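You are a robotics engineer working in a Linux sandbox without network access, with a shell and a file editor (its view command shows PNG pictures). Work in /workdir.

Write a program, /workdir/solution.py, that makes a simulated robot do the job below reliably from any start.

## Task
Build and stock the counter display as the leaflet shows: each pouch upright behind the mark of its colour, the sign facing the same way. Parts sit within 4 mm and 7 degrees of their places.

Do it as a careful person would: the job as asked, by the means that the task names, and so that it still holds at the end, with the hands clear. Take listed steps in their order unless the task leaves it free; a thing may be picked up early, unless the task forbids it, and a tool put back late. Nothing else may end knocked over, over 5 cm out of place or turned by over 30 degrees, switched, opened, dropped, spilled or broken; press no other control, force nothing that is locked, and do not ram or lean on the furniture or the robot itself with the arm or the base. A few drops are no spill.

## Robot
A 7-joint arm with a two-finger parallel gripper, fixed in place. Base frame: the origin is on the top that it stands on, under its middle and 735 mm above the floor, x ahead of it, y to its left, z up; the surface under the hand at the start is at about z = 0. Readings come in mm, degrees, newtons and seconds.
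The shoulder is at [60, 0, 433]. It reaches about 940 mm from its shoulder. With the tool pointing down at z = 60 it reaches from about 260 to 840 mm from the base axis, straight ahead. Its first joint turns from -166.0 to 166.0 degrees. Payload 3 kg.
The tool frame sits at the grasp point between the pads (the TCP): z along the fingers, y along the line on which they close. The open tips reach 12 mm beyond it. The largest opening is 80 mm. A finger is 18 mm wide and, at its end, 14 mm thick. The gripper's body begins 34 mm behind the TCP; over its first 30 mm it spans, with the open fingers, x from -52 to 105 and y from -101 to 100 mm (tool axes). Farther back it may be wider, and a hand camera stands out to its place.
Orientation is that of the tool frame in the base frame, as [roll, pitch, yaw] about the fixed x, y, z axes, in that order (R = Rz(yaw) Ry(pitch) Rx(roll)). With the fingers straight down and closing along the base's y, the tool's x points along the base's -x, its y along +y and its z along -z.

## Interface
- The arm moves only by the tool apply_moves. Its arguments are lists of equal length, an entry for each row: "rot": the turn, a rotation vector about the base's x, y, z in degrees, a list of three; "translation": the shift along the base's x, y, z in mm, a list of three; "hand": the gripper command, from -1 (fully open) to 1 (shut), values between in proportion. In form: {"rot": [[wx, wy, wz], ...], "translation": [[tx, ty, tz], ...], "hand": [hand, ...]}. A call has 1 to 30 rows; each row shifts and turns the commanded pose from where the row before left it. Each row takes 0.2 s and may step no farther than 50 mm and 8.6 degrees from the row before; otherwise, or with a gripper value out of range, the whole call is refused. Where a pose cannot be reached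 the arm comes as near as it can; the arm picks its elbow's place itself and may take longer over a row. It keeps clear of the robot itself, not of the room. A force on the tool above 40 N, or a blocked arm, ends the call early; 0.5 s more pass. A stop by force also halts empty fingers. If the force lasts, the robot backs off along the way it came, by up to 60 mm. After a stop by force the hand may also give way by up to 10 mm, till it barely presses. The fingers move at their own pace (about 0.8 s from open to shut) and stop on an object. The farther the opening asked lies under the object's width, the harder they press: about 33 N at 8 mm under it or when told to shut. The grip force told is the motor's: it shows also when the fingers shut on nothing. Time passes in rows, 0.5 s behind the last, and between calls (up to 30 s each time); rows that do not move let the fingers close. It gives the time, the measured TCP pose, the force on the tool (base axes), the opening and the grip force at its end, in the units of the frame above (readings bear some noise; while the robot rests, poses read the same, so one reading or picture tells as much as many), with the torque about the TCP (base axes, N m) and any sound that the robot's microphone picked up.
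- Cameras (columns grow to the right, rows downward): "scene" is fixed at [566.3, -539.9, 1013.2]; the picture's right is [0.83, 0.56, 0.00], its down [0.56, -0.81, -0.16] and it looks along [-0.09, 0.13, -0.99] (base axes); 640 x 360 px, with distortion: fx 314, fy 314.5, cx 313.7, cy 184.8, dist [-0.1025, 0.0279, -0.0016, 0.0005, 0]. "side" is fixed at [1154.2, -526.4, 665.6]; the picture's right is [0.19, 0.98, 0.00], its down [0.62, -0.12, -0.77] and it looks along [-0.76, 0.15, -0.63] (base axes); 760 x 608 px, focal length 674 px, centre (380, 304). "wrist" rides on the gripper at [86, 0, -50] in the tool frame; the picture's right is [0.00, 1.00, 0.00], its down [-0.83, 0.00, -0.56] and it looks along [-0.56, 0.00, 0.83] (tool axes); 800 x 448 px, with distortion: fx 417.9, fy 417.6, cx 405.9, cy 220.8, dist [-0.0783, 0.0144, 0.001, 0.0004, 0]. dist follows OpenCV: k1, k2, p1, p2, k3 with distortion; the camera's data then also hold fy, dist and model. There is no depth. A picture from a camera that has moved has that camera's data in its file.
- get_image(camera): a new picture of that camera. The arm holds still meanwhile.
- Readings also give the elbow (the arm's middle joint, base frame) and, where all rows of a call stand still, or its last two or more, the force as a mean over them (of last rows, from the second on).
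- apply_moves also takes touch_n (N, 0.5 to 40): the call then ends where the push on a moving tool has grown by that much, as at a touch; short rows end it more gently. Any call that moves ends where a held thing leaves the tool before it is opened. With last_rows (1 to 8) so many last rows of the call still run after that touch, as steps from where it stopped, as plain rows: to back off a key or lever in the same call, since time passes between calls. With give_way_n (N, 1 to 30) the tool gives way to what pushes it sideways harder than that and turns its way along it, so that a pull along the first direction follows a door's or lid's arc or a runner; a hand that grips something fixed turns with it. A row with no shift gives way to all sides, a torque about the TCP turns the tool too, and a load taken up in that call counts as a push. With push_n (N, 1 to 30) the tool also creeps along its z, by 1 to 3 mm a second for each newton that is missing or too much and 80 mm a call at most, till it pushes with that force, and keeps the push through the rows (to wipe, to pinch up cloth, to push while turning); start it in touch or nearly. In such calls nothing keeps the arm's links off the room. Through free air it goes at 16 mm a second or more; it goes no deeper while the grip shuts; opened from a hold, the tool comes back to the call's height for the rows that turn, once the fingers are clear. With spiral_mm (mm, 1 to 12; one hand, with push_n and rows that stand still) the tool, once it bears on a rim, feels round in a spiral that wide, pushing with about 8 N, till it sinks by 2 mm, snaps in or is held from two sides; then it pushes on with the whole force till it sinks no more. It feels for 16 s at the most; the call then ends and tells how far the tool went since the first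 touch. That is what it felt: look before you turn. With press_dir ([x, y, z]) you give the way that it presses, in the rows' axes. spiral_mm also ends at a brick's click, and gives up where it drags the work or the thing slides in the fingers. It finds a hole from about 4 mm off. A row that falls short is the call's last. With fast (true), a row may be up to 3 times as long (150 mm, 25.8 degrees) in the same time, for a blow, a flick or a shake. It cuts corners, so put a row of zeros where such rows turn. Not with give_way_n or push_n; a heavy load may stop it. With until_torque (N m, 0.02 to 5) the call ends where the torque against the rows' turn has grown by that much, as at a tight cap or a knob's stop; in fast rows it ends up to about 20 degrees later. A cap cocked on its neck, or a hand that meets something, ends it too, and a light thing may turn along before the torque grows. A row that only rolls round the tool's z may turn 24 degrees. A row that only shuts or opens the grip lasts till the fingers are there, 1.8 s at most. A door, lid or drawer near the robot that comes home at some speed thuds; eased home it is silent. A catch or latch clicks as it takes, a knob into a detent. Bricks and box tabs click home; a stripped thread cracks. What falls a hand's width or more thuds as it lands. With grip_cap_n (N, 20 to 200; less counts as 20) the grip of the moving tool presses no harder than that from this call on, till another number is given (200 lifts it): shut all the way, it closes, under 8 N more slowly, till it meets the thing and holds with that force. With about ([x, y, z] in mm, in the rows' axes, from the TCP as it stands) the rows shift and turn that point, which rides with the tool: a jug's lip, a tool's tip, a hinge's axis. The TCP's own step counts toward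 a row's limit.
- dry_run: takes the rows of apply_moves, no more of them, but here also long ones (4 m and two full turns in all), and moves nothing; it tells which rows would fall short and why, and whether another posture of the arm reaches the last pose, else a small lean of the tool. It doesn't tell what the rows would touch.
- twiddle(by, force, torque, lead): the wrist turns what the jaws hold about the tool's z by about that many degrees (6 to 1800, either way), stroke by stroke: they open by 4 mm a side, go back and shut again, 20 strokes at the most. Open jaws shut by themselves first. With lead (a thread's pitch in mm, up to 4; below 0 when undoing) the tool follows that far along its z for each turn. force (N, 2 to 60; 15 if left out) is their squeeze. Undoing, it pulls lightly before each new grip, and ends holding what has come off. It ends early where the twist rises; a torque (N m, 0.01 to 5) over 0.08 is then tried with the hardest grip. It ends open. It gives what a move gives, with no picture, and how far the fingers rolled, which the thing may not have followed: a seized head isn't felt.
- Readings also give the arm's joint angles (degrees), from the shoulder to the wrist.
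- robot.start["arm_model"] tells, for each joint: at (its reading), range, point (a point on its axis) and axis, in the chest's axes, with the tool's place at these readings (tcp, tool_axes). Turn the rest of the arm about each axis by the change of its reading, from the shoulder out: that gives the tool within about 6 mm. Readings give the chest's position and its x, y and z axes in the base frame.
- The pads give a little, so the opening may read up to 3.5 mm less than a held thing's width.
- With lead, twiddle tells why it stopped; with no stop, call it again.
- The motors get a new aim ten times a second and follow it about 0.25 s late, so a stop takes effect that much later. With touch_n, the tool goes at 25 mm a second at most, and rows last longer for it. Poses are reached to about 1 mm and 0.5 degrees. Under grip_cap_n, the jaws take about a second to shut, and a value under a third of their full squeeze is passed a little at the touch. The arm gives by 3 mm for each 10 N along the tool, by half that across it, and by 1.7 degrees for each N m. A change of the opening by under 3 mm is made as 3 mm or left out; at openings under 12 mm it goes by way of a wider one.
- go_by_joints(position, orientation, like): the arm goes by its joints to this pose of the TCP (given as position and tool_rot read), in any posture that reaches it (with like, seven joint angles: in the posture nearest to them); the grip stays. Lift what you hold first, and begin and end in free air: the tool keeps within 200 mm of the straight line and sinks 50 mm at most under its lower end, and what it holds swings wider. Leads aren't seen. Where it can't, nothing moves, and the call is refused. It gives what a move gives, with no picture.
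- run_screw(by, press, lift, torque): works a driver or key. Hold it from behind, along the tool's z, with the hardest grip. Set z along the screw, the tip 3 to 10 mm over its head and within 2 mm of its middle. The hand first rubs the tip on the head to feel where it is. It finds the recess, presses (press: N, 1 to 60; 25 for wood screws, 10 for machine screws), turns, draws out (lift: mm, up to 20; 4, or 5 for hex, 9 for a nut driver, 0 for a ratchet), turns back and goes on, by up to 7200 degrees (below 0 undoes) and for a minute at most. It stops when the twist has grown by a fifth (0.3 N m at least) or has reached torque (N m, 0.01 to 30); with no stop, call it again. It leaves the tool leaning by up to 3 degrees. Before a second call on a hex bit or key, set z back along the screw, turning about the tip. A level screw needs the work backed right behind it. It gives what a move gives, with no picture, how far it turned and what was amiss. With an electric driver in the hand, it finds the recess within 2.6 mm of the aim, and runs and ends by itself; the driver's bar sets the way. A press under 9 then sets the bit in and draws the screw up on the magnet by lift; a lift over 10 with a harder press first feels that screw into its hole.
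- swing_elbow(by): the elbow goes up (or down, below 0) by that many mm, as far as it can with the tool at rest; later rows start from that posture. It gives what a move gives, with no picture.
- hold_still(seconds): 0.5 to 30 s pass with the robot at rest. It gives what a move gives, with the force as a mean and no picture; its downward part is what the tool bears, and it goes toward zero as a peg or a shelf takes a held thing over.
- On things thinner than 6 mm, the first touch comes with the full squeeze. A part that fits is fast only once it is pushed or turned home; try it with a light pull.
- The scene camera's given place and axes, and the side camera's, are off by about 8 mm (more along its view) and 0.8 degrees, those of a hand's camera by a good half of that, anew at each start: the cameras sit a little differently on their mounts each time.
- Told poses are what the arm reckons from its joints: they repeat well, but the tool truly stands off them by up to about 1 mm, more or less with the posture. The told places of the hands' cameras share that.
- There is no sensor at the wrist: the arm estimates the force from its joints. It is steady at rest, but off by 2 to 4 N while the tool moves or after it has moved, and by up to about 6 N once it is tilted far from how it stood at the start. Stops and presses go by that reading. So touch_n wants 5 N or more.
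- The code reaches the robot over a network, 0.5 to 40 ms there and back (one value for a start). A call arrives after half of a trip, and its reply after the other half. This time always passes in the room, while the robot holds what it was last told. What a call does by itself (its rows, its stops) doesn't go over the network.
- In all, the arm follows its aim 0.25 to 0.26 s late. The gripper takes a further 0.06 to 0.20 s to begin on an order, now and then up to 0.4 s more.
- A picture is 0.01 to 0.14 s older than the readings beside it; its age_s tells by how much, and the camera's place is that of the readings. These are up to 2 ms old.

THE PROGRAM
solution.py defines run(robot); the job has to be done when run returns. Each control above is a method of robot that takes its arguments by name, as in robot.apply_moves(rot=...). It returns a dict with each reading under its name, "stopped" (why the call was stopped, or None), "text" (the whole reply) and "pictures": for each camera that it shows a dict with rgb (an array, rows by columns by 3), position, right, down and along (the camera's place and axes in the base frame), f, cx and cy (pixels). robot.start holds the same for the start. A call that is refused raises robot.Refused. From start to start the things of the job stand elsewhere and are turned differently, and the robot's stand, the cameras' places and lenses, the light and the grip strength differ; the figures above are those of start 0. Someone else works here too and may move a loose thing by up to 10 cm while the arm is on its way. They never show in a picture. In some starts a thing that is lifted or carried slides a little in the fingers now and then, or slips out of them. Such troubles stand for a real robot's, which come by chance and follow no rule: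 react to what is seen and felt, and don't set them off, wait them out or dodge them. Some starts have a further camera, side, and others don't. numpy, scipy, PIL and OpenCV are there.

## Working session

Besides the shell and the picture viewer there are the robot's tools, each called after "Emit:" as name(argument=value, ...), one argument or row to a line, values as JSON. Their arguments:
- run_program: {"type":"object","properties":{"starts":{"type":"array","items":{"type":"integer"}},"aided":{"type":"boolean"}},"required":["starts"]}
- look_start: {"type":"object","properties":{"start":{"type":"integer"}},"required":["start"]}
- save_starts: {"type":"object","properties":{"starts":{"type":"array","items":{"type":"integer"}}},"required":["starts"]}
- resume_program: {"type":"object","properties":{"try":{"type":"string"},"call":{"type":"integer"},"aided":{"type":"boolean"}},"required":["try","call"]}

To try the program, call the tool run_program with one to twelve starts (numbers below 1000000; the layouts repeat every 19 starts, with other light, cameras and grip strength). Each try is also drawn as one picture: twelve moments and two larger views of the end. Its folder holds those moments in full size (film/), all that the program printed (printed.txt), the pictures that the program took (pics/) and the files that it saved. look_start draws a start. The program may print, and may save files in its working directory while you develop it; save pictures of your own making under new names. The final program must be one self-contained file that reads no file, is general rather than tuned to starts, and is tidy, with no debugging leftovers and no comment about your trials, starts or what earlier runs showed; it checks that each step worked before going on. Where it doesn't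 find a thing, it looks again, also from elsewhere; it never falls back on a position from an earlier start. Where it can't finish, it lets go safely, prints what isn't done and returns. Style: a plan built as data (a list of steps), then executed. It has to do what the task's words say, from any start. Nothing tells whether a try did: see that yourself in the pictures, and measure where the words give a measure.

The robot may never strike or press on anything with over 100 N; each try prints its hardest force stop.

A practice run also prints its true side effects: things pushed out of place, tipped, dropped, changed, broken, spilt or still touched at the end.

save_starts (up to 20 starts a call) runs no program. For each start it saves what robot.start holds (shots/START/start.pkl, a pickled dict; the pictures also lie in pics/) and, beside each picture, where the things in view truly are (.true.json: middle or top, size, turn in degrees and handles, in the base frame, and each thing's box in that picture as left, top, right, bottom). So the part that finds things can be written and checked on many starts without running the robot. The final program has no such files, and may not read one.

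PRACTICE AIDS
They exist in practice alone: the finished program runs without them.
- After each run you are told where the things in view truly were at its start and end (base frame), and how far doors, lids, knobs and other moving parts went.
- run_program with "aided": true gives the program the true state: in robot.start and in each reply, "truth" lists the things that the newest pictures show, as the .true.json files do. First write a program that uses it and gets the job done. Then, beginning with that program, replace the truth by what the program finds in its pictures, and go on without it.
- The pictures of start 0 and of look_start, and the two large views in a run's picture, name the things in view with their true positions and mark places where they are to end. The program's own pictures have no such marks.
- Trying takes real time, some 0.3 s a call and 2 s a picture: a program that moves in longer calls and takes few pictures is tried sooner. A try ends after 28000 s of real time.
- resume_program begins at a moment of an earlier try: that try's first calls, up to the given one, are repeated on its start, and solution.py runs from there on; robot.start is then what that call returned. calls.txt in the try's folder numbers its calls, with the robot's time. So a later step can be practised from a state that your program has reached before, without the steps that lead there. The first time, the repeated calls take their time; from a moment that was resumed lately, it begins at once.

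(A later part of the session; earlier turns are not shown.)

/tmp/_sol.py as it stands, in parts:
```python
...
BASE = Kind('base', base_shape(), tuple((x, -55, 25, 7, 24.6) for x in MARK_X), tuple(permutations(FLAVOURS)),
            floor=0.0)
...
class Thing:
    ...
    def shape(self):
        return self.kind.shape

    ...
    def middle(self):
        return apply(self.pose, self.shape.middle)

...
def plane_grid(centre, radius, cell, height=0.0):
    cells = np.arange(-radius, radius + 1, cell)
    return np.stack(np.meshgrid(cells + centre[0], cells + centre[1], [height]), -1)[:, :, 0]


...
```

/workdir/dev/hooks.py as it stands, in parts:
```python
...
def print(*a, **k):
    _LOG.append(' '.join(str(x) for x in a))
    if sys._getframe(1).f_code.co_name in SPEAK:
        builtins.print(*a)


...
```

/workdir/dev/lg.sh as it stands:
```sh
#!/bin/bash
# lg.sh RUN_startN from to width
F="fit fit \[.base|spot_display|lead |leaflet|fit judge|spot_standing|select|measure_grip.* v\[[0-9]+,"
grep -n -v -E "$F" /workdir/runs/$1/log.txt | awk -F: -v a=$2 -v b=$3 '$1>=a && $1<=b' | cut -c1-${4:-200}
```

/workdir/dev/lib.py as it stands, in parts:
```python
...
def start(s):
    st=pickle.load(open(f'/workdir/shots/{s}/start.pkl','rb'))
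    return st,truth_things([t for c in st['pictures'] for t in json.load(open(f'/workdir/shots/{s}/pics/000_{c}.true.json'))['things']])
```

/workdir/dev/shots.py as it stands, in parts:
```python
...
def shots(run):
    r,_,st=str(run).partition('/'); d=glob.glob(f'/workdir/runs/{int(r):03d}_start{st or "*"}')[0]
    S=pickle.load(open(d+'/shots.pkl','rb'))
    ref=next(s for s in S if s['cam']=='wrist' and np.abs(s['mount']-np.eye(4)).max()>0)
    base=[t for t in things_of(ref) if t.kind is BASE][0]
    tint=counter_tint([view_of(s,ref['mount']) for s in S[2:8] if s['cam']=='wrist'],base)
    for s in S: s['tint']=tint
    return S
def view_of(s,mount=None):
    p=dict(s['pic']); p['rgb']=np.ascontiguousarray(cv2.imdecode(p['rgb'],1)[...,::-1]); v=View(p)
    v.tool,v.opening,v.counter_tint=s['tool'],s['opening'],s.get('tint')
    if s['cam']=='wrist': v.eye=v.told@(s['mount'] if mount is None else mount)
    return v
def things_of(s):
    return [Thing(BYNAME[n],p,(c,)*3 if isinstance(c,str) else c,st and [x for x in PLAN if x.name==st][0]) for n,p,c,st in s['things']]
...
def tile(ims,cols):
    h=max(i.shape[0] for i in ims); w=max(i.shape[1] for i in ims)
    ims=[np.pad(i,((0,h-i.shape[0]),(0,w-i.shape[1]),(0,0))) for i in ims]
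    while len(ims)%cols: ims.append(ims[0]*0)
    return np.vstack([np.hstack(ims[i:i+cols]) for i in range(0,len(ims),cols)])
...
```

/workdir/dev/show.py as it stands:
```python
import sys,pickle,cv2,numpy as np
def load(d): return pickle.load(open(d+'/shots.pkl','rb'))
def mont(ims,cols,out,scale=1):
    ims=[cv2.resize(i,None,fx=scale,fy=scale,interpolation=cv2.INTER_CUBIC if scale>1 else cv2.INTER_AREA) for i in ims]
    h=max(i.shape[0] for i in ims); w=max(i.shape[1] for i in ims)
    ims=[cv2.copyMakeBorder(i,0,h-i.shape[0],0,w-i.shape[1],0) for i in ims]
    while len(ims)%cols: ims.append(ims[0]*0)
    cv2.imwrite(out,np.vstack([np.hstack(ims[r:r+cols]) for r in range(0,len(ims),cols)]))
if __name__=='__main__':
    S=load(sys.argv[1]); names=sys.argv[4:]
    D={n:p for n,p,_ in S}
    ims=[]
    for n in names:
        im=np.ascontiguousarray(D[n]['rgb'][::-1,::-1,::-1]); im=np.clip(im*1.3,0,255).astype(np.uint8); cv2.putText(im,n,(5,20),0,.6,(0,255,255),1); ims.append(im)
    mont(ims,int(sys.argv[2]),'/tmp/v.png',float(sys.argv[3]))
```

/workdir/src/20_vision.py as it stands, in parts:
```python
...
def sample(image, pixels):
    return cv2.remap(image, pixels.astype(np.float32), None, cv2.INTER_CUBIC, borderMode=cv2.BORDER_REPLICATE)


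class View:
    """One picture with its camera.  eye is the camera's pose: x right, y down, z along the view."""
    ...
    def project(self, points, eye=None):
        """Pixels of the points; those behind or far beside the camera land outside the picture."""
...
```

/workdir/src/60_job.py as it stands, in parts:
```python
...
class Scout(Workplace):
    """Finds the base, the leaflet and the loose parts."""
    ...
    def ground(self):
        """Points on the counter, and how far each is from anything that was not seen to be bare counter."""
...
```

View /workdir/runs/037_start102/film.png

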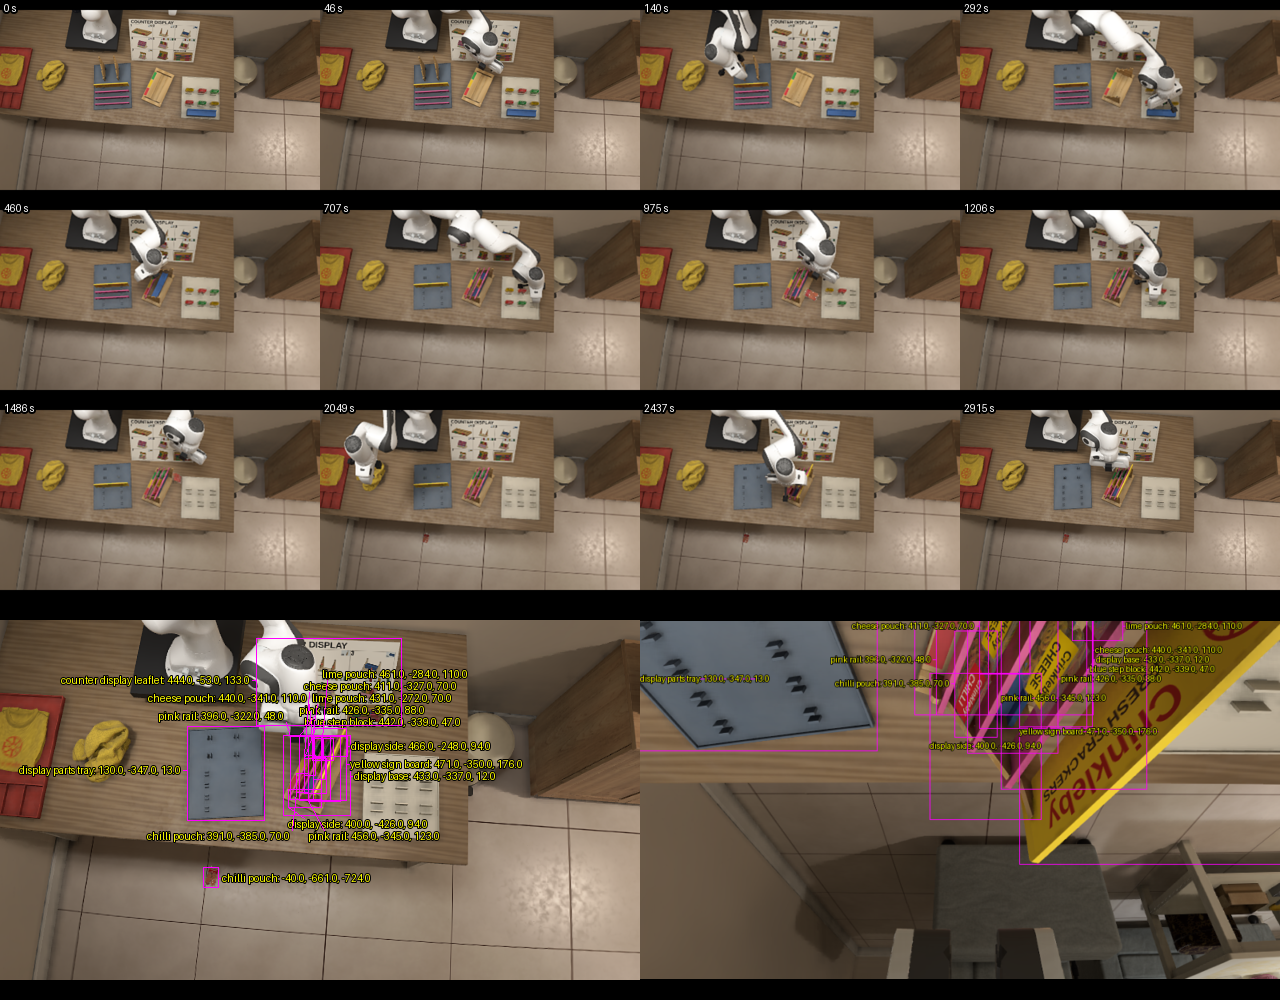

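```bash
cd /workdir; dev/lg.sh 037_start102 268 345 210; echo ......; dev/lg.sh 037_start102 420 530 210
```

```text
272:    grasp [ 0.  0. 93.] z [ 0.  0. -1.] x [-1.  0. -0.] lean 0 cost 2.6 at [ 635.17 -429.71    5.45] seat [59.1  8.3 64. ] width 1.1 cpu 0.6
273:[425] t=748.9 take back right pouch
274:    fit fit ['pouch'] v[89, 90] d=[-0.27  0.12  0.49  0.01  0.03 -0.15] s=0.93 n=72 ends=0.96 w=2
275:    fit fit ['pouch'] v[91] d=[-0.2   0.21 -0.17  0.12 -0.15  0.21] s=0.82 n=72 ends=0.79 w=1
276:    EVENT held thing not in view 92
277:    fit measure_grip ['pouch'] v[92] d=[-0.22  1.5  -0.42 -0.01  0.01 -0.01] s=0.59 n=34 ends=0.60 w=1
278:[446] t=778.4 seat back right pouch
279:  [448] go_by_joints t=782.3 p=[620.9, -431.3, 301.6] F=[1.8, -0.3, 1.8] o=0.0 j=[-36, 36, -2, 87, 2, 58, -32] stop=the held thing left the tool; the commanded pose is now the  []
280:Setback: a swing was stopped: the held thing left the tool; the commanded pose is now the measured one
281:    at setback: opening 0.0 tool [ 620.9 -431.3  301.6] call 448
282:[449] t=783.2 survey
289:[462] t=802.1 recall_parts
291:    fit recall_parts ['sign'] v[96, 97, 98] d=[-0.26  0.02  0.01  0.06  0.    0.01] s=0.94 n=692 ends=0.87 w=3
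293:    fit recall_parts ['pouch'] v[99, 100, 101] d=[-0.41 -0.18  0.36  0.08  0.   -0.11] s=0.67 n=108 ends=0.71 w=3
294:    fit recall_parts ['pouch'] v[99, 100, 101] d=[ 0.5  -1.73 -0.02  0.   -0.03  0.19] s=0.68 n=99 ends=0.50 w=3
295:    fit recall_parts ['pouch'] v[99, 100, 101] d=[-0.29 -0.65  0.55  0.02 -0.02  0.56] s=0.65 n=95 ends=0.77 w=3
296:    fit recall_parts ['pouch'] v[99, 100, 101] d=[ 0.   -1.36  1.04  1.53 -0.12  0.23] s=0.14 n=98 ends=0.00 w=0
297:    missing {'pouch red': 1} cpu 2.1 []
300:    missing {'pouch red': 1} cpu 5.7 []
301:[490] t=852.4 spot_fallen
302:[490] t=852.4 close_in
303:    missing {} cpu 19.1 [('pouch', [519.0, -380.0, 20.0], 77)]
307:    missing {} cpu 35.0 [('pouch', [519.0, -380.0, 20.0], 77)]
308:[509] t=898.4 review
319:    grasp [ 0.  0. 44.] z [-0.   -1.    0.03] x [-0.   -0.03 -1.  ] lean 0.0 cost 15.6 at [ 561.03 -396.05   10.05] seat False width 55 cpu 5.2
320:[519] t=936.0 take back right pouch
321:    fit fit ['pouch'] v[112, 113, 114] d=[-0.03  0.67 -0.14  0.06  0.05  0.39] s=0.74 n=103 ends=0.48 w=3
322:    fit fit ['pouch'] v[112, 113, 114] d=[ 0.76 -0.95  0.12 -1.36 -0.3   0.1 ] s=0.74 n=103 ends=0.69 w=3
323:    fit fit ['pouch'] v[112, 113, 114] d=[-0.99  1.31 -0.3   0.82  0.79  0.18] s=0.89 n=67 ends=0.64 w=3
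324:    EVENT held thing not in view 115
325:[543] t=992.0 set_down back right pouch
326:    EVENT held thing not in view 116
327:    EVENT held thing not in view 117
328:  [552] apply_moves t=1017.5 p=[333.0, -524.7, 12.9] F=[3.2, -0.1, 0.9] o=45.4 j=[-62, 53, 0, 110, 1, 16, -4] stop=stopped in row 18: the force on the tool changed by as much  []
329:[553] t=1018.2 release
330:    set down at [ 334.   -526.43   10.5 ] tilt 90.0 cpu 8.2
332:    grasp [ 0.    6.49 56.62] z [-0.   -0.93 -0.37] x [-0.   -0.37  0.93] lean 0.0 cost 2.9 at [ 310.93 -486.63   10.5 ] seat False width 55 cpu 0.6
333:[555] t=1020.9 take back right pouch
334:    fit fit ['pouch'] v[118, 119, 120] d=[-0.66  0.25 -2.8  -1.01  0.18  0.35] s=0.81 n=106 ends=0.80 w=3
335:    fit fit ['pouch'] v[118, 119, 120] d=[-0.53 -0.49 -2.47 -2.97 -0.2   0.51] s=0.88 n=108 ends=0.81 w=3
336:    fit fit ['pouch'] v[118, 119, 120] d=[ 0.  0.  0. -0.  0.  0.] s=0.00 n=0 ends=0.00 w=0
337:    EVENT held thing not in view 121
338:[579] t=1070.9 set_down back right pouch
339:    EVENT held thing not in view 122
340:    EVENT held thing not in view 123
341:  [588] apply_moves t=1093.7 p=[329.4, -528.8, 58.6] F=[2.5, 1.1, 0.3] o=45.1 j=[-77, 60, 0, 91, 60, 72, 30] stop=stopped in row 10: the force on the tool changed by as much  []
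342:[589] t=1094.5 release
343:    set down at [ 333.67 -526.34   46.01] tilt 0.0 cpu 6.0
345:    grasp [ 0.  0. 93.] z [-0.  0. -1.] x [ 1. -0. -0.] lean 0 cost 2.4 at [ 333.65 -526.35    0.01] seat [59.1  8.3 64. ] width 1.1 cpu 0.4
......
425:    grasp [ 0.   0.  96.5] z [ 0.  0. -1.] x [-1.  0. -0.] lean 0 cost 3.0 at [ 713.49 -348.06    6.55] seat [ 59.1 -24.3  29. ] width 1.1 cpu 1.0
426:[739] t=1339.0 take front right pouch
427:    fit fit ['pouch'] v[152, 153] d=[-0.26  0.33  0.5  -0.04  0.01 -0.17] s=0.93 n=72 ends=0.92 w=2
428:    fit fit ['pouch'] v[154] d=[-0.2   0.1  -0.29 -0.02 -0.1   0.4 ] s=0.69 n=72 ends=0.79 w=1
429:    EVENT held thing not in view 155
430:    fit measure_grip ['pouch'] v[155] d=[ 0.26  1.37 -0.1  -0.06  0.   -0.15] s=0.61 n=38 ends=0.50 w=1
431:[760] t=1370.0 seat front right pouch
432:  [762] go_by_joints t=1374.5 p=[600.2, -395.4, 316.9] F=[1.6, 0.9, 2.7] o=0.0 j=[-35, 27, -1, 98, 0, 54, 4] stop=the held thing left the tool; the commanded pose is now the  []
433:Setback: a swing was stopped: the held thing left the tool; the commanded pose is now the measured one
434:    at setback: opening 0.0 tool [ 600.2 -395.4  316.9] call 762
435:[763] t=1375.6 survey
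442:[775] t=1394.2 recall_parts
444:    fit recall_parts ['sign'] v[159, 160, 161] d=[ 0.15 -0.05 -0.04  0.03  0.    0.01] s=0.95 n=692 ends=0.90 w=3
446:    fit recall_parts ['pouch'] v[162, 163, 164] d=[0. 0. 0. 0. 0. 0.] s=0.00 n=99 ends=0.00 w=0
447:    missing {'pouch red': 1} cpu 1.9 []
450:    missing {'pouch red': 1} cpu 5.9 []
451:[803] t=1444.9 spot_fallen
452:[803] t=1444.9 close_in
453:    missing {} cpu 22.8 [('pouch', [555.0, -270.0, 36.0], 138)]
457:    missing {} cpu 38.6 [('pouch', [555.0, -270.0, 36.0], 138)]
458:[822] t=1488.8 review
472:    grasp [ 0.  0. 44.] z [-0.   -0.9   0.44] x [0.   0.44 0.9 ] lean 0.0 cost 16.9 at [ 523.92 -270.72   70.56] seat False width 55 cpu 1.0
473:[832] t=1530.1 take front right pouch
474:    fit fit ['pouch'] v[175, 176, 177] d=[-0.49  0.18  0.22  1.19 -0.28 -0.88] s=0.71 n=73 ends=0.56 w=3
475:    fit fit ['pouch'] v[175, 176, 177] d=[-0.53  0.24  0.19  1.23 -0.38 -1.01] s=0.74 n=72 ends=0.59 w=3
476:    fit fit ['pouch'] v[175, 176, 177] d=[ 0.35  0.06 -0.04  0.43  0.3   0.72] s=0.92 n=39 ends=0.78 w=3
477:    EVENT held thing not in view 178
478:[859] t=1584.6 set_down front right pouch
479:    EVENT held thing not in view 179
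480:    EVENT held thing not in view 180
481:[872] t=1616.3 release
482:    set down at [  63.2 -645.8   10.5] tilt 90.0 cpu 8.8
484:    grasp [ 0.    6.49 56.62] z [-0.   -0.93 -0.37] x [-0.   -0.37  0.93] lean 0.0 cost 2.9 at [  63.2 -691.8   10.5] seat False width 55 cpu 0.7
485:[874] t=1618.8 take front right pouch
486:    fit fit ['pouch'] v[181, 182, 183] d=[-0.    1.89  2.03 -3.   -0.04  0.02] s=0.17 n=101 ends=0.00 w=1
487:    fit fit ['pouch'] v[181, 182, 183] d=[-5.7  11.31 -5.37 -4.36 -0.09  0.03] s=0.35 n=104 ends=0.09 w=2
488:    fit fit ['pouch'] v[181, 182, 183] d=[-0.02  0.02 -0.01  0.03  0.01  0.01] s=0.35 n=104 ends=0.09 w=2
489:Setback: the pouch is not where it was
490:    at setback: opening 71.4 tool [  77.2 -636.1  140.6] call 889
491:[889] t=1650.4 survey
498:[902] t=1671.9 recall_parts
500:    fit recall_parts ['pouch'] v[187, 188, 189] d=[-0.    2.66  3.65 -2.26 -0.02  0.02] s=0.25 n=84 ends=0.00 w=1
502:    fit recall_parts ['sign'] v[190, 191, 192] d=[ 0.37 -0.05 -0.21  0.05  0.01  0.  ] s=0.95 n=692 ends=0.90 w=3
503:    missing {'pouch red': 1} cpu 1.5 []
506:    missing {'pouch red': 1} cpu 4.5 []
507:[930] t=1722.2 spot_fallen
508:[930] t=1722.2 close_in
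509:    missing {'pouch red': 1} cpu 16.1 []
512:    missing {'pouch red': 1} cpu 3.9 []
513:[985] t=1821.2 spot_fallen
514:[985] t=1821.2 close_in
515:    missing {'pouch red': 1} cpu 22.2 []
518:    missing {'pouch red': 1} cpu 3.8 []
519:[1038] t=1931.7 spot_fallen
520:[1038] t=1931.7 close_in
521:    missing {'pouch red': 1} cpu 15.5 []
524:    missing {'pouch red': 1} cpu 3.9 []
525:[1093] t=2030.8 spot_fallen
526:[1093] t=2030.8 close_in
527:    missing {'pouch red': 1} cpu 10.3 []
530:    missing {'pouch red': 1} cpu 5.3 []
```

```bash
cd /workdir; cat src/40_planner.py
```

```text
# ---------------------------------------------------------------- grasps and paths

PALM = palm_shape()
STAND = Shape([box((-235, 165), (-145, 235), (62, 112)), box((-80, 158), (-90, 90), (100, 520))], spacing=10)


def cloud_of(things):
    """Points all over the things and the robot's own stand."""
    return np.vstack([STAND.skin] + [apply(thing.pose, thing.shape.skin) for thing in things])


def clearance(shape, place, cloud, enough):
    """The least distance of a shape from the cloud and the counter, up to enough."""
    low, high = shape.corners.min(0) - enough, shape.corners.max(0) + enough
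    corners = apply(place, box(*zip(low, high)))
    cloud = cloud[((cloud > corners.min(0)) & (cloud < corners.max(0))).all(1)]
    local = apply(inv(place), cloud)
    local = local[((local > low) & (local < high)).all(1)]
    return min(enough, apply(place, shape.corners)[:, 2].min(), shape.distance(local).min(initial=enough))


def cramp(room):
    """The cost of having little clearance."""
    return max(0, 4.5 - room) / 2 + 4 * max(0, 2 - room)


class Hand:
    """The room taken by the hand, with its fingers at some opening, and by the thing that it holds."""

    def __init__(self, opening, load=None, grip=None):
        self.solids = [(PALM, np.eye(4)), (finger_shape(round(opening)), np.eye(4))]
        if load is not None:
            self.solids.append((load.shape, inv(grip)))

    def room(self, tool, cloud, enough=12.0):
        return min(clearance(shape, tool @ place, cloud, enough) for shape, place in self.solids)

    def corners(self, tool):
        return np.concatenate([apply(tool @ place, shape.corners) for shape, place in self.solids], -2)

    def lowest(self, tool):
        return self.corners(tool)[..., 2].min(-1)

    def keeps_to(self, tool, target):
        """Whether the hand stays over its work: low down only close to it."""
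        corners = self.corners(tool)
        aside = np.linalg.norm(corners[:, :2] - target[:2], axis=1)
        return (aside < np.where(corners[:, 2] > CRUISE - 15, 330, 150 + 0.3 * corners[:, 2])).all()


@dataclass
class Grasp:
    grip: np.ndarray            # the tool in the part's frame, once it is held
    width: float                # the opening then
    ajar: float                 # the opening with which the fingers go round the part
    depth: float                # how far the fingertips go past it
    way: np.ndarray             # the direction from which the hand comes, in the part's frame
    lean: float = 0.0           # how the pads lean against the part as they shut
    cost: float = 0.0
    spare: float = 0.0          # by how much the fingers may stop short
    seat: np.ndarray = None     # the part in the base's frame as it is let go; None if it is to be set down first

    def pick(self, place, back=0.0):
        return place @ shift(*back * self.way) @ self.grip @ spin(x=self.lean)


@lru_cache(maxsize=None)
def grasps_of(kind):
    """The ways to hold a part by its upper edge, with the pads well on it and the palm clear of it; the best first."""
    pad = np.array([(x, 0, z) for x in np.linspace(-8, 8, 5) for z in np.linspace(-7, 11.5, 12)])
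    skin, grasps = kind.shape.skin, []
    for (rank, hold), flip, pitch in product(enumerate(kind.holds), (0, 180), PITCHES):
        column = apply(shift(*hold) @ spin(z=kind.heading), box((-5, 5), (0,), np.arange(30, 170, 0.5)))
        top = column[kind.shape.distance(column) < 0.01, 2].max()
        turn = hand_turn(kind.heading + flip, pitch)
        tip = apply(turn, box((-9, 9), (0,), (12,)))[:, 2].min()
        for lift in np.arange(0, kind.depth - 3.5, 3.5):
            grip = shift(*hold, top - kind.depth + lift - tip) @ turn
            covered = (kind.shape.distance(apply(grip, pad)) < 0.01).mean()
            if covered > 0.2 and PALM.distance(apply(inv(grip), skin)).min() > 4:
                cost = (pitch / 17) ** 2 + 0.08 * rank + 4 * (1 - covered) + 0.06 * lift + 8 * (covered < 0.33)
                cost += 0.1 * abs(hold[0]) * (kind is POUCH)
                grasps += [Grasp(grip, kind.thickness, kind.ajar, kind.depth, np.array([0, 0, 1.0]), lean,
                                 cost + abs(lean) * (0.6 if kind is POUCH else 1.2)) for lean in LEANS]
    return sorted(grasps, key=lambda grasp: grasp.cost)


def laid(kind, place):
    """A part turned about its middle till its steepest axis is plumb."""
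    axis = place[:3, np.abs(place[2, :3]).argmax()]
    turn = np.degrees(np.cross(axis, (0, 0, np.sign(axis[2]))))
    middle = shift(*apply(place, kind.shape.middle))
    return middle @ spin(*turn) @ inv(middle) @ place


def grounded(kind, place):
    return shift(z=-apply(place, kind.shape.hull)[:, 2].min()) @ place


def rests(kind, grips):
    """For each stance, the part's pose over the origin and, for each grip, the cost of setting it down so."""
    for cost, x, y in kind.stances:
        corners = apply(spin(x, y), kind.shape.hull)
        rest = shift(*-apply(spin(x, y), kind.shape.middle)[:2], -corners[:, 2].min()) @ spin(x, y)
        rest = shift(z=12 * (cost == FLAT)) @ rest
        tools = rest @ grips
        pitch, low = 180 - tilt_of(tools), apply(tools, PALM.hull)[..., 2].min(1)
        yield rest, np.where((pitch < 95) & (low > 7) & (Hand(60).lowest(tools) > 4),
                             cost + (pitch / 55) ** 2 + np.maximum(0, 25 - low) / 8, np.inf)


def pinches_of(thing):
    """The ways to take a fallen part with the fingertips so that it can be set down better; the best first."""
    kind = thing.kind
    span, angle, flip, lean, aside, deep = box(range(len(kind.spans)), range(0, 360, 8), (0, 180), (0, 10, -10, 20, -20),
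                                               (0, 5, -5), (0.5, 1.5, 3, 5, 8, 12)).T
    *centre, axis, width = np.array(kind.spans)[span.astype(int)].T
    frames = nudge(np.c_[np.transpose(centre), np.array([(0, 0, 90), (0, 0, 0), (90, 0, 0)])[axis.astype(int)]])
    skew = width * np.abs(np.sin(np.radians(lean)))
    grips = frames @ nudges(4, angle) @ nudges(5, flip) @ nudges(3, lean) @ nudges(0, aside) @ nudges(2, deep + skew / 2 - 12)
    pitch = 180 - tilt_of(thing.pose @ grips)
    chosen = np.flatnonzero((pitch < 50) & (deep + skew < 20) & ((width > 10) | (deep > 7) & (lean == 0)))
    chosen = chosen[Hand(0).lowest(thing.pose @ grips[chosen]) > 0.7]
    costs = (pitch / 28) ** 2 + (lean / 9) ** 2 + 0.08 * np.abs(aside) + 3 / (0.5 + deep)
    costs += (np.linalg.norm(np.transpose(centre) - kind.shape.middle, axis=1) / 90) ** 2
    costs = costs[chosen] + np.min([cost for _, cost in rests(kind, grips[chosen])], 0)
    for cost, i in sorted(zip(costs, chosen)):
        ajar, near = min(80, width[i] + 16), apply(inv(grips[i]), kind.shape.skin)
        if np.isfinite(cost) and PALM.distance(near).min() > 4 and finger_shape(round(width[i] + 7)).distance(near).min() > 0:
            yield Grasp(grips[i], width[i], ajar, 16 + deep[i], -grips[i][:3, 2], cost=cost, spare=deep[i] + 1)


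class Planner:
    def __init__(self, kinematics):
        self.kinematics = kinematics

    def strains(self, tools, withdrawn, cloud):
        """The arm's strain in going to and fro between poses; inf where the wrist comes too close to something."""
        joints, strain = self.kinematics.solve(tools)
        fit = np.flatnonzero(np.isfinite(strain))
        if len(fit):
            wrists = self.kinematics.forward(joints[fit])[1][:, 5]
            room = np.minimum(cKDTree(cloud).query(wrists)[0], wrists[:, 2])
            farther = self.kinematics.solve(np.asarray(withdrawn)[fit], joints[fit])[1]
            strain[fit] = np.where(room > 90, np.maximum(strain[fit], farther), np.inf)
        return strain

    @staticmethod
    def seatings(grasp, step, base, cloud, least):
        """The ways to set a part that is held so into its seat with the hand clear of the display."""
        hand = Hand(step.kind.ajar - 3.5)
        for turn in (0, 180) if step.kind.reversible else (0,):
            seat = shift(*step.seat) @ spin(z=turn)
            room = hand.room(base @ shift(z=step.drops[-1]) @ seat @ grasp.grip, cloud)
            if room > least:
                drop = next(drop for drop in step.drops if drop == step.drops[-1]
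                            or hand.room(base @ shift(z=drop) @ seat @ grasp.grip, cloud) > 2)
                swing = 0.1 + 0.03 * abs(apply(grasp.grip, (0, 0, 7))[0])
                yield replace(grasp, seat=shift(z=drop) @ seat, cost=grasp.cost + swing * drop + cramp(room))

    def seatable(self, grasps, step, base, cloud, least=1.5):
        """Those of the grasps with which the arm can seat the part, with that in their costs."""
        grasps = [seating for grasp in grasps for seating in self.seatings(grasp, step, base, cloud, least)]
        seated = np.array([base @ grasp.seat @ grasp.grip for grasp in grasps])
        strains = self.strains(seated, shift(z=step.entry + 25) @ seated, cloud) if grasps else ()
        return [replace(grasp, cost=grasp.cost + strain) for grasp, strain in zip(grasps, strains) if np.isfinite(strain)]

    def cheapest(self, grasps, place, cloud, failed, finish=list):
        """The best grasp that the arm reaches with the hand clear, unlike those that failed, or None."""
        grasps, best = iter(grasps), None
        for _ in range(40):
            batch = list(islice(grasps, 150))
            if not batch or best and batch[0].cost > best.cost - 1:
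                break
            picks = [grasp.pick(place) for grasp in batch]
            costs = self.strains(picks, [grasp.pick(place, grasp.depth + 18) for grasp in batch], cloud)
            costs += [grasp.cost + sum(6 * (np.linalg.norm(gap(grip, grasp.grip)) < 16) for grip in failed) for grasp in batch]
            for i in np.argsort(costs):
                if costs[i] >= (best.cost - 0.5 if best else np.inf):
                    break
                grasp, hand = batch[i], Hand(batch[i].ajar)
                room = min(hand.room(picks[i], cloud), hand.room(grasp.pick(place, grasp.depth + 18), cloud))
                options = finish([replace(grasp, cost=costs[i] + cramp(room + 3 * (grasp.spare > 0)))]) if room > 0.5 else []
                best = min(options + [best] * bool(best), key=lambda option: option.cost, default=None)
        return best

    def choose(self, thing, step, base, others, failed=()):
        """The best grasp that serves to take a part and to seat it or, failing that, to stand it up; or None."""
        cloud, grasps = cloud_of(others), grasps_of(thing.kind)
        if thing.astray:
            grasps = (replace(grasp, ajar=grasp.ajar + 7) for grasp in grasps
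                      if tilt_of(grasp.pick(thing.pose)) > 85 and Hand(20).lowest(grasp.pick(thing.pose)) > 1)
        best = self.cheapest(grasps, thing.pose, cloud, failed, lambda batch: self.seatable(batch, step, base, cloud))
        return best or self.cheapest(pinches_of(thing), thing.pose, cloud, failed) if thing.astray else best

    def parkings(self, part, grip, opening, base, ground, cloud):
        """Poses on bare counter where the held part can be let go, with their costs, the cheapest first.

        There should be room for it to topple, too.  ground holds points on the counter and how far each is from
        anything but bare counter.
        """
        points, free = ground
        cloud = np.vstack([cloud] + [points[free == 0] + (0, 0, z) for z in (6, 26)])
        spots = np.flatnonzero((free > 35) & ((points - points[0] + 1) % 30 < 2).all(1))
        crowding = np.maximum(0, 150 - cKDTree(cloud[cloud[:, 2] > 30]).query(points[spots] + (0, 0, 40))[0]) / 40
        crowding += np.maximum(0, 90 - free[spots]) / 20 + np.maximum(0, np.linalg.norm(points[spots], axis=1) - 640) / 40
        crowding += np.linalg.norm(points[spots] - base[:3, 3], axis=1) / 250
        spots, crowding = spots[np.argsort(crowding)[:150]], np.sort(crowding)[:150]
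        stances = [(rest, cost[0]) for rest, cost in rests(part.kind, grip[None]) if np.isfinite(cost[0])]
        options = [(shift(*points[spot]) @ spin(z=yaw) @ rest, cost + extra) for rest, cost in stances
                   for spot, extra in zip(spots, crowding) for yaw in range(0, 360, 30)]
        if not options:
            return
        places, costs = map(np.array, zip(*options))
        costs += self.strains(places @ grip, places @ grip @ shift(z=-50), cloud)
        hand, cells = Hand(opening), cKDTree(points)
        fall = places[:, :3, part.shape.half.argmin()] * apply(places, part.shape.hull)[..., 2].max(1, keepdims=True)
        for share in (-0.9, -0.6, -0.3, 0.3, 0.6, 0.9):
            costs += free[cells.query((places[:, :3, 3] + share * fall) * (1, 1, 0))[1]] == 0
        for cost, i in sorted(zip(costs, range(len(costs)))):
            foot = apply(places[i], part.shape.skin) * (1, 1, 0)
            if np.isfinite(cost) and free[cells.query(foot)[1]].min() > 20 and all(
                    hand.room(places[i] @ grip @ shift(z=-back), cloud) > 6 for back in (0, 50)):
                yield places[i], cost

    def park(self, part, grip, opening, step, base, others, ground):
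        """The pose in which to set the held part down so that it is easily taken anew, or None."""
        tried, best = [], (np.inf, None)
        for place, cost in self.parkings(part, grip, opening, base, ground, cloud_of(others)):
            if len(tried) > (7 if best[1] is not None else 24) or cost > best[0] - 3:
                break
            if all(np.linalg.norm(np.multiply(gap(place, other), (1, 3))) > 120 for other in tried):
                tried.append(place)
                sequel = self.choose(replace(part, pose=place, astray=True), step, base, others)
                cost += 100 if sequel is None else sequel.cost + FLAT * (sequel.seat is None)
                best = min(best, (cost, place), key=lambda option: option[0])
        return best[1]

    def strokes(self, thing, way, cloud):
        """Two tool poses between which the shut fingers can press on a part and move it some way, or None."""
        skin, hand, options = apply(thing.pose, thing.shape.skin), Hand(0), []
        for share in (0.3, 0, 0.6):
            spot = thing.middle + share * unit(way) * ((skin - thing.middle) @ unit(way)).max()
            under = skin[np.linalg.norm((skin - spot)[:, :2], axis=1) < 9]
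            options += [(abs(pitch) / 15 + 2 * abs(share - 0.3), shift(*spot[:2], under[:, 2].max()) @ hand_turn(heading, pitch) @ shift(z=-12))
                        for heading in range(0, 360, 20) for pitch in (0, 15, -15, 30, -30) if len(under) > 6]
        starts = np.array([start for _, start in options])
        costs = self.strains(starts, shift(*way) @ starts, cloud) + [cost for cost, _ in options]
        for i in np.argsort(costs)[:np.isfinite(costs).sum()]:
            path = [shift(*share * way) @ starts[i] for share in (0, 0.33, 0.67, 1)] + [shift(z=40) @ starts[i]]
            if all(hand.room(tool, cloud) > 2 for tool in path):
                return starts[i], shift(*way) @ starts[i]
        return None

    @staticmethod
    def slides(thing, others, ground):
        """The shifts over the counter that run a part against nothing, a tray's rim included."""
        points, free = ground
        cells, counter = cKDTree(points), ConvexHull(points[free > 0, :2]).equations
        skin = apply(thing.pose, thing.shape.skin)
        foot = skin[skin[:, 2] < 8] * (1, 1, 0)

        def hindrance(way):
            moved = replace(thing, pose=shift(*way) @ thing.pose)
            return np.array([max(moved.depths_in(other).max() for other in others),
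                             (free[cells.query(foot + way)[1]] == 0).sum(),
                             (counter @ (*moved.middle[:2], 1)).max()])

        limits = np.maximum(hindrance(np.zeros(3)) + (1.5, 0.04 * len(foot), 0), (-2, 0, -35))
        along = thing.pose[:3, thing.shape.half.argmax()]
        for angle in np.arange(0, 360, 15) + math.degrees(math.atan2(along[1], along[0])):
            for length in range(10, 241, 10):
                way = apply(spin(z=angle), (length, 0, 0))
                if (hindrance(way) > limits).any():
                    break
                if length % 30 == 0:
                    yield way

    def drag(self, thing, step, base, others, ground):
        """A stroke that draws a part to where it can be taken or, failing that, to more room; or None."""
        cloud = cloud_of(others)
        tall = cKDTree(cloud[cloud[:, 2] > 30])
        flat = grounded(thing.kind, laid(thing.kind, thing.pose))
        holds = apply(flat, np.array(thing.kind.spans)[:, :3]) + (0, 0, 50)

        def worth(way):
            return tall.query(holds + way)[0].clip(max=130).mean() - 0.08 * np.linalg.norm(way)

        tried, fallback = [], None
        for way in sorted(self.slides(thing, others, ground), key=worth, reverse=True):
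            if len(tried) < 12 and all(math.dist(way, other) > 45 for other in tried):
                tried.append(way)
                stroke = self.strokes(thing, way, cloud)
                if stroke and self.choose(replace(thing, pose=shift(*way) @ flat), step, base, others):
                    return stroke
                fallback = fallback or stroke
        return fallback

    def climb(self, tool, joints, hand, cloud, height):
        """Poses and postures from a pose upward till all that the hand bears is over a height.

        Close to the robot and at the end of its reach, the way slants and the hand leans.
        """
        path = [(tool, joints)]
        changes = list(product((1, 0.4), (0, 25, -25, 45), (0, 7, -7, 14)))
        efforts = [4 * (1 - share) + abs(out) / 40 + abs(lean) / 9 for share, out, lean in changes]
        while hand.lowest(tool) < height - 1 and len(path) < 16:
            rise = min(45, height - hand.lowest(tool) + 3)
            outward = spin(z=self.kinematics.bearing(tool[:3, 3]))
            options = [shift(*tool[:3, 3]) @ outward @ shift(x=out, z=share * rise) @ spin(y=lean) @ outward.T
                       @ pose(tool[:3, :3], 0) for share, out, lean in changes]
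            postures, strain = self.kinematics.solve(options, [joints] * len(options))
            least = min(8, hand.room(tool, cloud) - 0.5)
            best = next(i for i in np.argsort(np.minimum(strain, 1e3) + efforts) if i == 0 or min(
                hand.room(between(tool, options[i], share), cloud) for share in (0.5, 1)) > max(2, least))
            tool, joints = options[best], postures[best]
            path.append((tool, joints))
        return path

    def arch(self, start, goal, hand, cloud, least):
        """The way up from one pose and posture and down to another, so high that a swing between them is clear."""
        for height in np.arange(least, CRUISE + 100, 32):
            up, down = (self.climb(*end, hand, cloud, height) for end in (start, goal))
            tools = self.kinematics.forward(np.linspace(up[-1][1], down[-1][1], 16))[0]
            if all(hand.room(tool, cloud, 25) >= 25 for tool in tools):
                break
        return up, down[::-1]

    def straight(self, start, goal, joints, hand, cloud):
        """Whether a short straight move keeps the arm at ease and the hand clear."""
        length, angle = gap(start, goal)
        if length > 260 or angle > 50:
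            return False
        path = [between(start, goal, share) for share in np.linspace(0, 1, 3 + int(length / 20 + angle / 8))]
        strain = self.kinematics.solve(path, [joints] * len(path))[1]
        rooms = [hand.room(tool, cloud, 20) for tool in path]
        return np.isfinite(strain[1:]).all() and min(rooms) > min(rooms[0], rooms[-1]) - 1

    def vantages(self, target, distance, headings, camera, hand, cloud, count, over):
        """Tool poses over a height that show a point from far apart; the first headings are preferred.

        camera is the pose, in the tool's frame, whose z runs through where the point is to be in the picture.
        """
        tools, costs = [], []
        for (rank, heading), pitch, stretch in product(enumerate(headings), (-8, -20, 4, 16, -32, 28), (1, 1.2, 1.45)):
            turn = hand_turn(heading, pitch)
            tools.append(shift(*target - apply(turn @ camera, (0, 0, distance * stretch))) @ turn)
            costs.append(0.1 * rank + ((pitch + 8) / 20) ** 2 + 6 * (stretch - 1))
        tools = np.array(tools)
        costs = costs + self.kinematics.solve(tools)[1]
        sights = (tools @ camera)[:, :3, 2]
        chosen = []
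        while len(chosen) < count and np.isfinite(costs.min()):
            best = costs.argmin()
            costs[best] = np.inf
            tool = tools[best]
            if hand.lowest(tool) > over and hand.keeps_to(tool, target) and hand.room(tool, cloud, 30) >= 30:
                chosen.append(tool)
                costs += 6 * np.exp(-(np.linalg.norm(sights - sights[best], axis=1) / 0.45) ** 2)
        return chosen
```

```bash
cd /workdir; cat dev/lib.py dev/shots.py; ls dev shots | tr '\n' ' '
```

```text
import glob,sys,pickle,time,json,types
_src=''.join(open(f).read() for f in sorted(glob.glob('/workdir/src/*.py')))
open('/tmp/_sol.py','w').write(_src)
exec(compile(_src,'/tmp/_sol.py','exec'))
np.set_printoptions(precision=2,suppress=True,linewidth=170)
from show import mont, load
def draw(view,items,im=None,s=2,others=()):
    if im is None: im=cv2.resize(np.ascontiguousarray(view.rgb[...,::-1]),None,fx=s,fy=s,interpolation=cv2.INTER_CUBIC)
    for shape,place in items:
        sc,_=probe([view],shape,place,others,5)
        if not sc: continue
        for p,f,w in zip(sc[0].pixels,sc[0].found(),sc[0].weights):
            cv2.circle(im,tuple(np.round(((p+.5)*s-.5)*16).astype(int)),20,((0,255,0) if w==1 else (255,255,0)) if f else (0,0,255),-1,cv2.LINE_AA,4)
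    return im
def mkview(p,o,mount=None):
    v=View(p)
    if o.get('position') is not None:
        v.tool=pose(Rotation.from_euler('xyz',o['tool_rot'],degrees=True).as_matrix(),o['position']); v.opening=o['opening']
    if mount is not None: v.eye=v.told@mount
    return v
NS=types.SimpleNamespace
KINDS={'display base':BASE,'display side':SIDE,'blue step block':STEP,'pink rail':RAIL,'yellow sign board':SIGN,'chilli pouch':POUCH,'lime pouch':POUCH,'cheese pouch':POUCH}
COL={'chilli pouch':('red',)*3,'lime pouch':('green',)*3,'cheese pouch':('yellow',)*3}
def truth_things(L):
    D={(t['name'],tuple(t['centre'])):t for t in L if t['name'] in KINDS}
    return [Thing(KINDS[t['name']],shift(*t['centre'][:2],t['foot_top_z'][0])@spin(z=t['yaw']),COL.get(t['name'])) for t in D.values()]
def start(s):
    st=pickle.load(open(f'/workdir/shots/{s}/start.pkl','rb'))
    return st,truth_things([t for c in st['pictures'] for t in json.load(open(f'/workdir/shots/{s}/pics/000_{c}.true.json'))['things']])
"""python3 dev/shots.py RUN cols scale overlay(0/1) n n n ... -> /tmp/v.png"""
import sys; sys.path.insert(0,'/workdir/dev')
from lib import *
BYNAME={k.name:k for k in [*KINDS.values(),LEAFLET]}
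def shots(run):
    r,_,st=str(run).partition('/'); d=glob.glob(f'/workdir/runs/{int(r):03d}_start{st or "*"}')[0]
    S=pickle.load(open(d+'/shots.pkl','rb'))
    ref=next(s for s in S if s['cam']=='wrist' and np.abs(s['mount']-np.eye(4)).max()>0)
    base=[t for t in things_of(ref) if t.kind is BASE][0]
    tint=counter_tint([view_of(s,ref['mount']) for s in S[2:8] if s['cam']=='wrist'],base)
    for s in S: s['tint']=tint
    return S
def view_of(s,mount=None):
    p=dict(s['pic']); p['rgb']=np.ascontiguousarray(cv2.imdecode(p['rgb'],1)[...,::-1]); v=View(p)
    v.tool,v.opening,v.counter_tint=s['tool'],s['opening'],s.get('tint')
    if s['cam']=='wrist': v.eye=v.told@(s['mount'] if mount is None else mount)
    return v
def things_of(s):
    return [Thing(BYNAME[n],p,(c,)*3 if isinstance(c,str) else c,st and [x for x in PLAN if x.name==st][0]) for n,p,c,st in s['things']]
def held_of(s):
    return s['held'] and Thing(BYNAME[s['held'][0]],s['tool']@inv(s['held'][1]),s['held'][2])
def tile(ims,cols):
    h=max(i.shape[0] for i in ims); w=max(i.shape[1] for i in ims)
    ims=[np.pad(i,((0,h-i.shape[0]),(0,w-i.shape[1]),(0,0))) for i in ims]
    while len(ims)%cols: ims.append(ims[0]*0)
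    return np.vstack([np.hstack(ims[i:i+cols]) for i in range(0,len(ims),cols)])
if __name__=='__main__':
    S=shots(sys.argv[1]); cols=int(sys.argv[2]); sc=float(sys.argv[3]); ims=[]
    if len(sys.argv)==5:
        for i,s in enumerate(S): print(i,s['call'],s['cam'],s['stack'],s['held'] and s['held'][0])
        sys.exit()
    for n in map(int,sys.argv[5:]):
        s=S[n]; v=view_of(s); im=cv2.resize(np.ascontiguousarray(v.rgb[...,::-1]),None,fx=sc,fy=sc,interpolation=cv2.INTER_CUBIC if sc>1 else cv2.INTER_AREA)
        if sys.argv[4]=='1':
            T=things_of(s)+([held_of(s)] if s['held'] else [])
            for t in T: im=draw(v,[(t.shape,t.pose)],im,sc,[o for o in T if o is not t])
        cv2.putText(im,str(n),(4,18),0,.6,(255,255,255),2); ims.append(im)
    cv2.imwrite('/tmp/v.png',tile(ims,cols))
dev: astray.py attempts.py base0.py build.sh colours.py conf.py crop.py dropdata.py dropdata2.py drops.py ed.py evalpouch.py evaltrack.py explib.py fetch.py final.py fit0.py geo.py hooks.py i1.py inhand.py inhand2.py inject.py judge.py judged.py kin.py leaf.py lg.sh lib.py log.sh pdiag.py pdrops.py peval0.py peval1.py plan.py pmaps.py pouches.py pouchpath.py pouchreg.py r1.py reach.py refine.py resume.py shots.py show.py slides.py stray.py x1.py x2.py x3.py  shots: 0 1 10 11 12 13 14 15 16 17 18 2 3 4 5 6 7 8 9 
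```

```bash
cd /workdir; cat > dev/gmap.py <<'E'
"""ground map for a run at a shot: python3 dev/gmap.py RUN/START first last"""
import sys; sys.path.insert(0,'/workdir/dev')
from shots import *
def gmap(run,a,b):
    S=shots(run)
    sc=Scout.__new__(Scout); sc.things=things_of(S[b]); sc.base=[t for t in sc.things if t.kind is BASE][0]
    sc.views=[view_of(s) for s in S[a:b+1] if s['cam']=='wrist' and 'scan' in s['stack']]
    sc.overview=[view_of(s) for s in S if s['cam']=='scene'][0]
    return sc
if __name__=='__main__':
    sc=gmap(sys.argv[1],int(sys.argv[2]),int(sys.argv[3]))
    print(len(sc.views))
    pts,free=sc.ground(); n=int(len(pts)**.5)
    im=cv2.applyColorMap(np.clip(free*2,0,255).astype(np.uint8).reshape(n,n),cv2.COLORMAP_JET); im[free.reshape(n,n)==0]=0
    im=cv2.resize(im,None,fx=6,fy=6,interpolation=cv2.INTER_NEAREST)[::-1]
    g=plane_grid(sc.base.middle,520,10/6)[:im.shape[0],:im.shape[1]]
    v=sc.overview; o=sample(v.smooth,v.project(g)).clip(0,255).astype(np.uint8)[::-1,:,::-1]
    im=im[:o.shape[0],:o.shape[1]]
    cv2.imwrite('/tmp/v.png',np.hstack([im,o,im//3+o//3*2]))
E
python3 dev/gmap.py 37/102 156 172
```

```text
12
```

View /tmp/v.png

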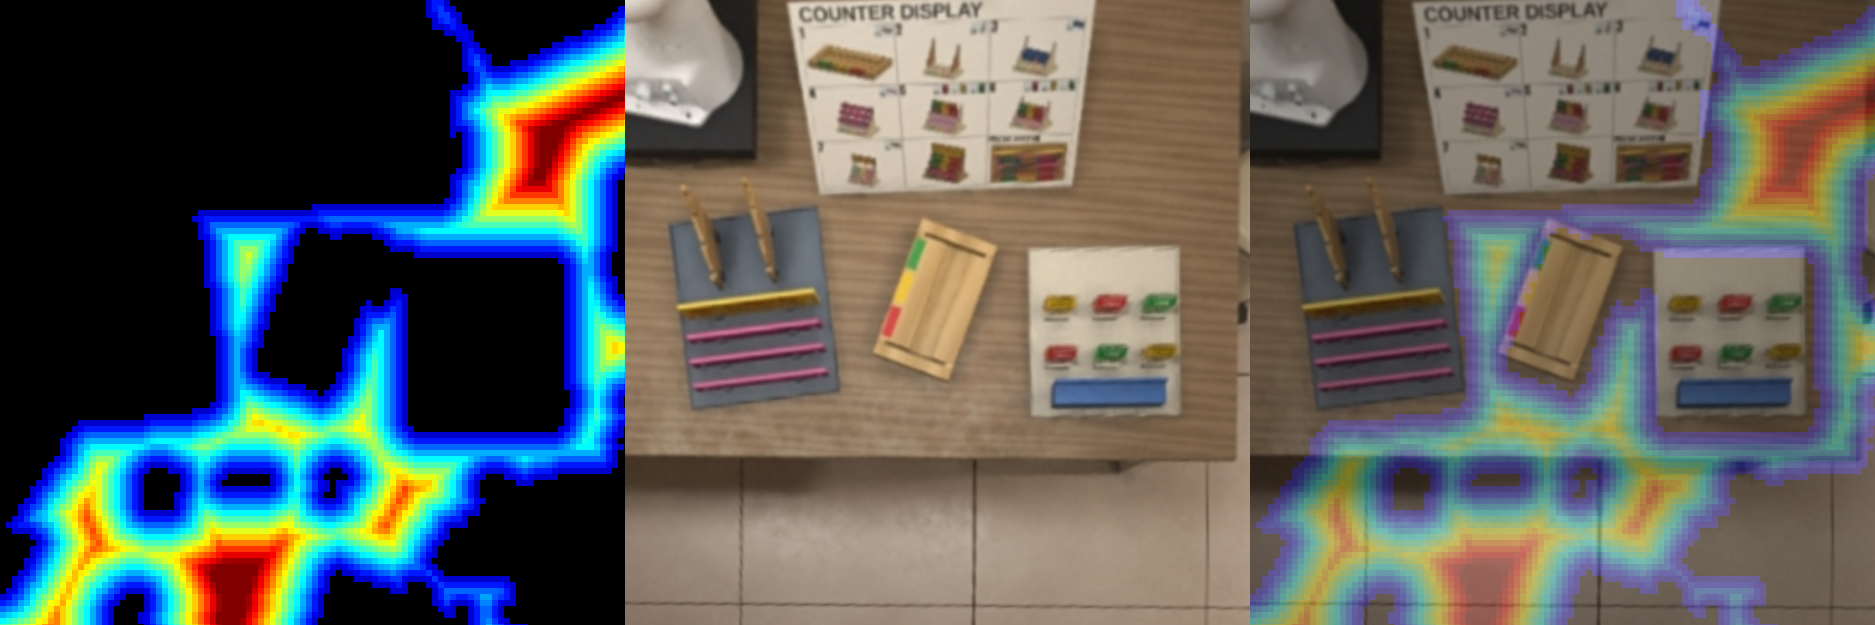

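```bash
cd /workdir; cat > dev/rect.py <<'E'
import sys; sys.path.insert(0,'/workdir/dev')
from shots import *
ims=[]
for s in range(19):
    st,T=start(s); v=View(st['pictures']['scene'])
    base=[t for t in T if t.kind is BASE][0]
    g=plane_grid(base.middle,520,3.3)
    o=sample(v.smooth,v.project(g)).clip(0,255).astype(np.uint8)[::-1,:,::-1].copy()
    cv2.putText(o,f'{s} {base.middle[:2].round()}',(4,14),0,.45,(255,255,0),1); ims.append(o)
cv2.imwrite('/tmp/v.png',tile(ims,5))
E
python3 dev/rect.py
```

```text
(no output)
```

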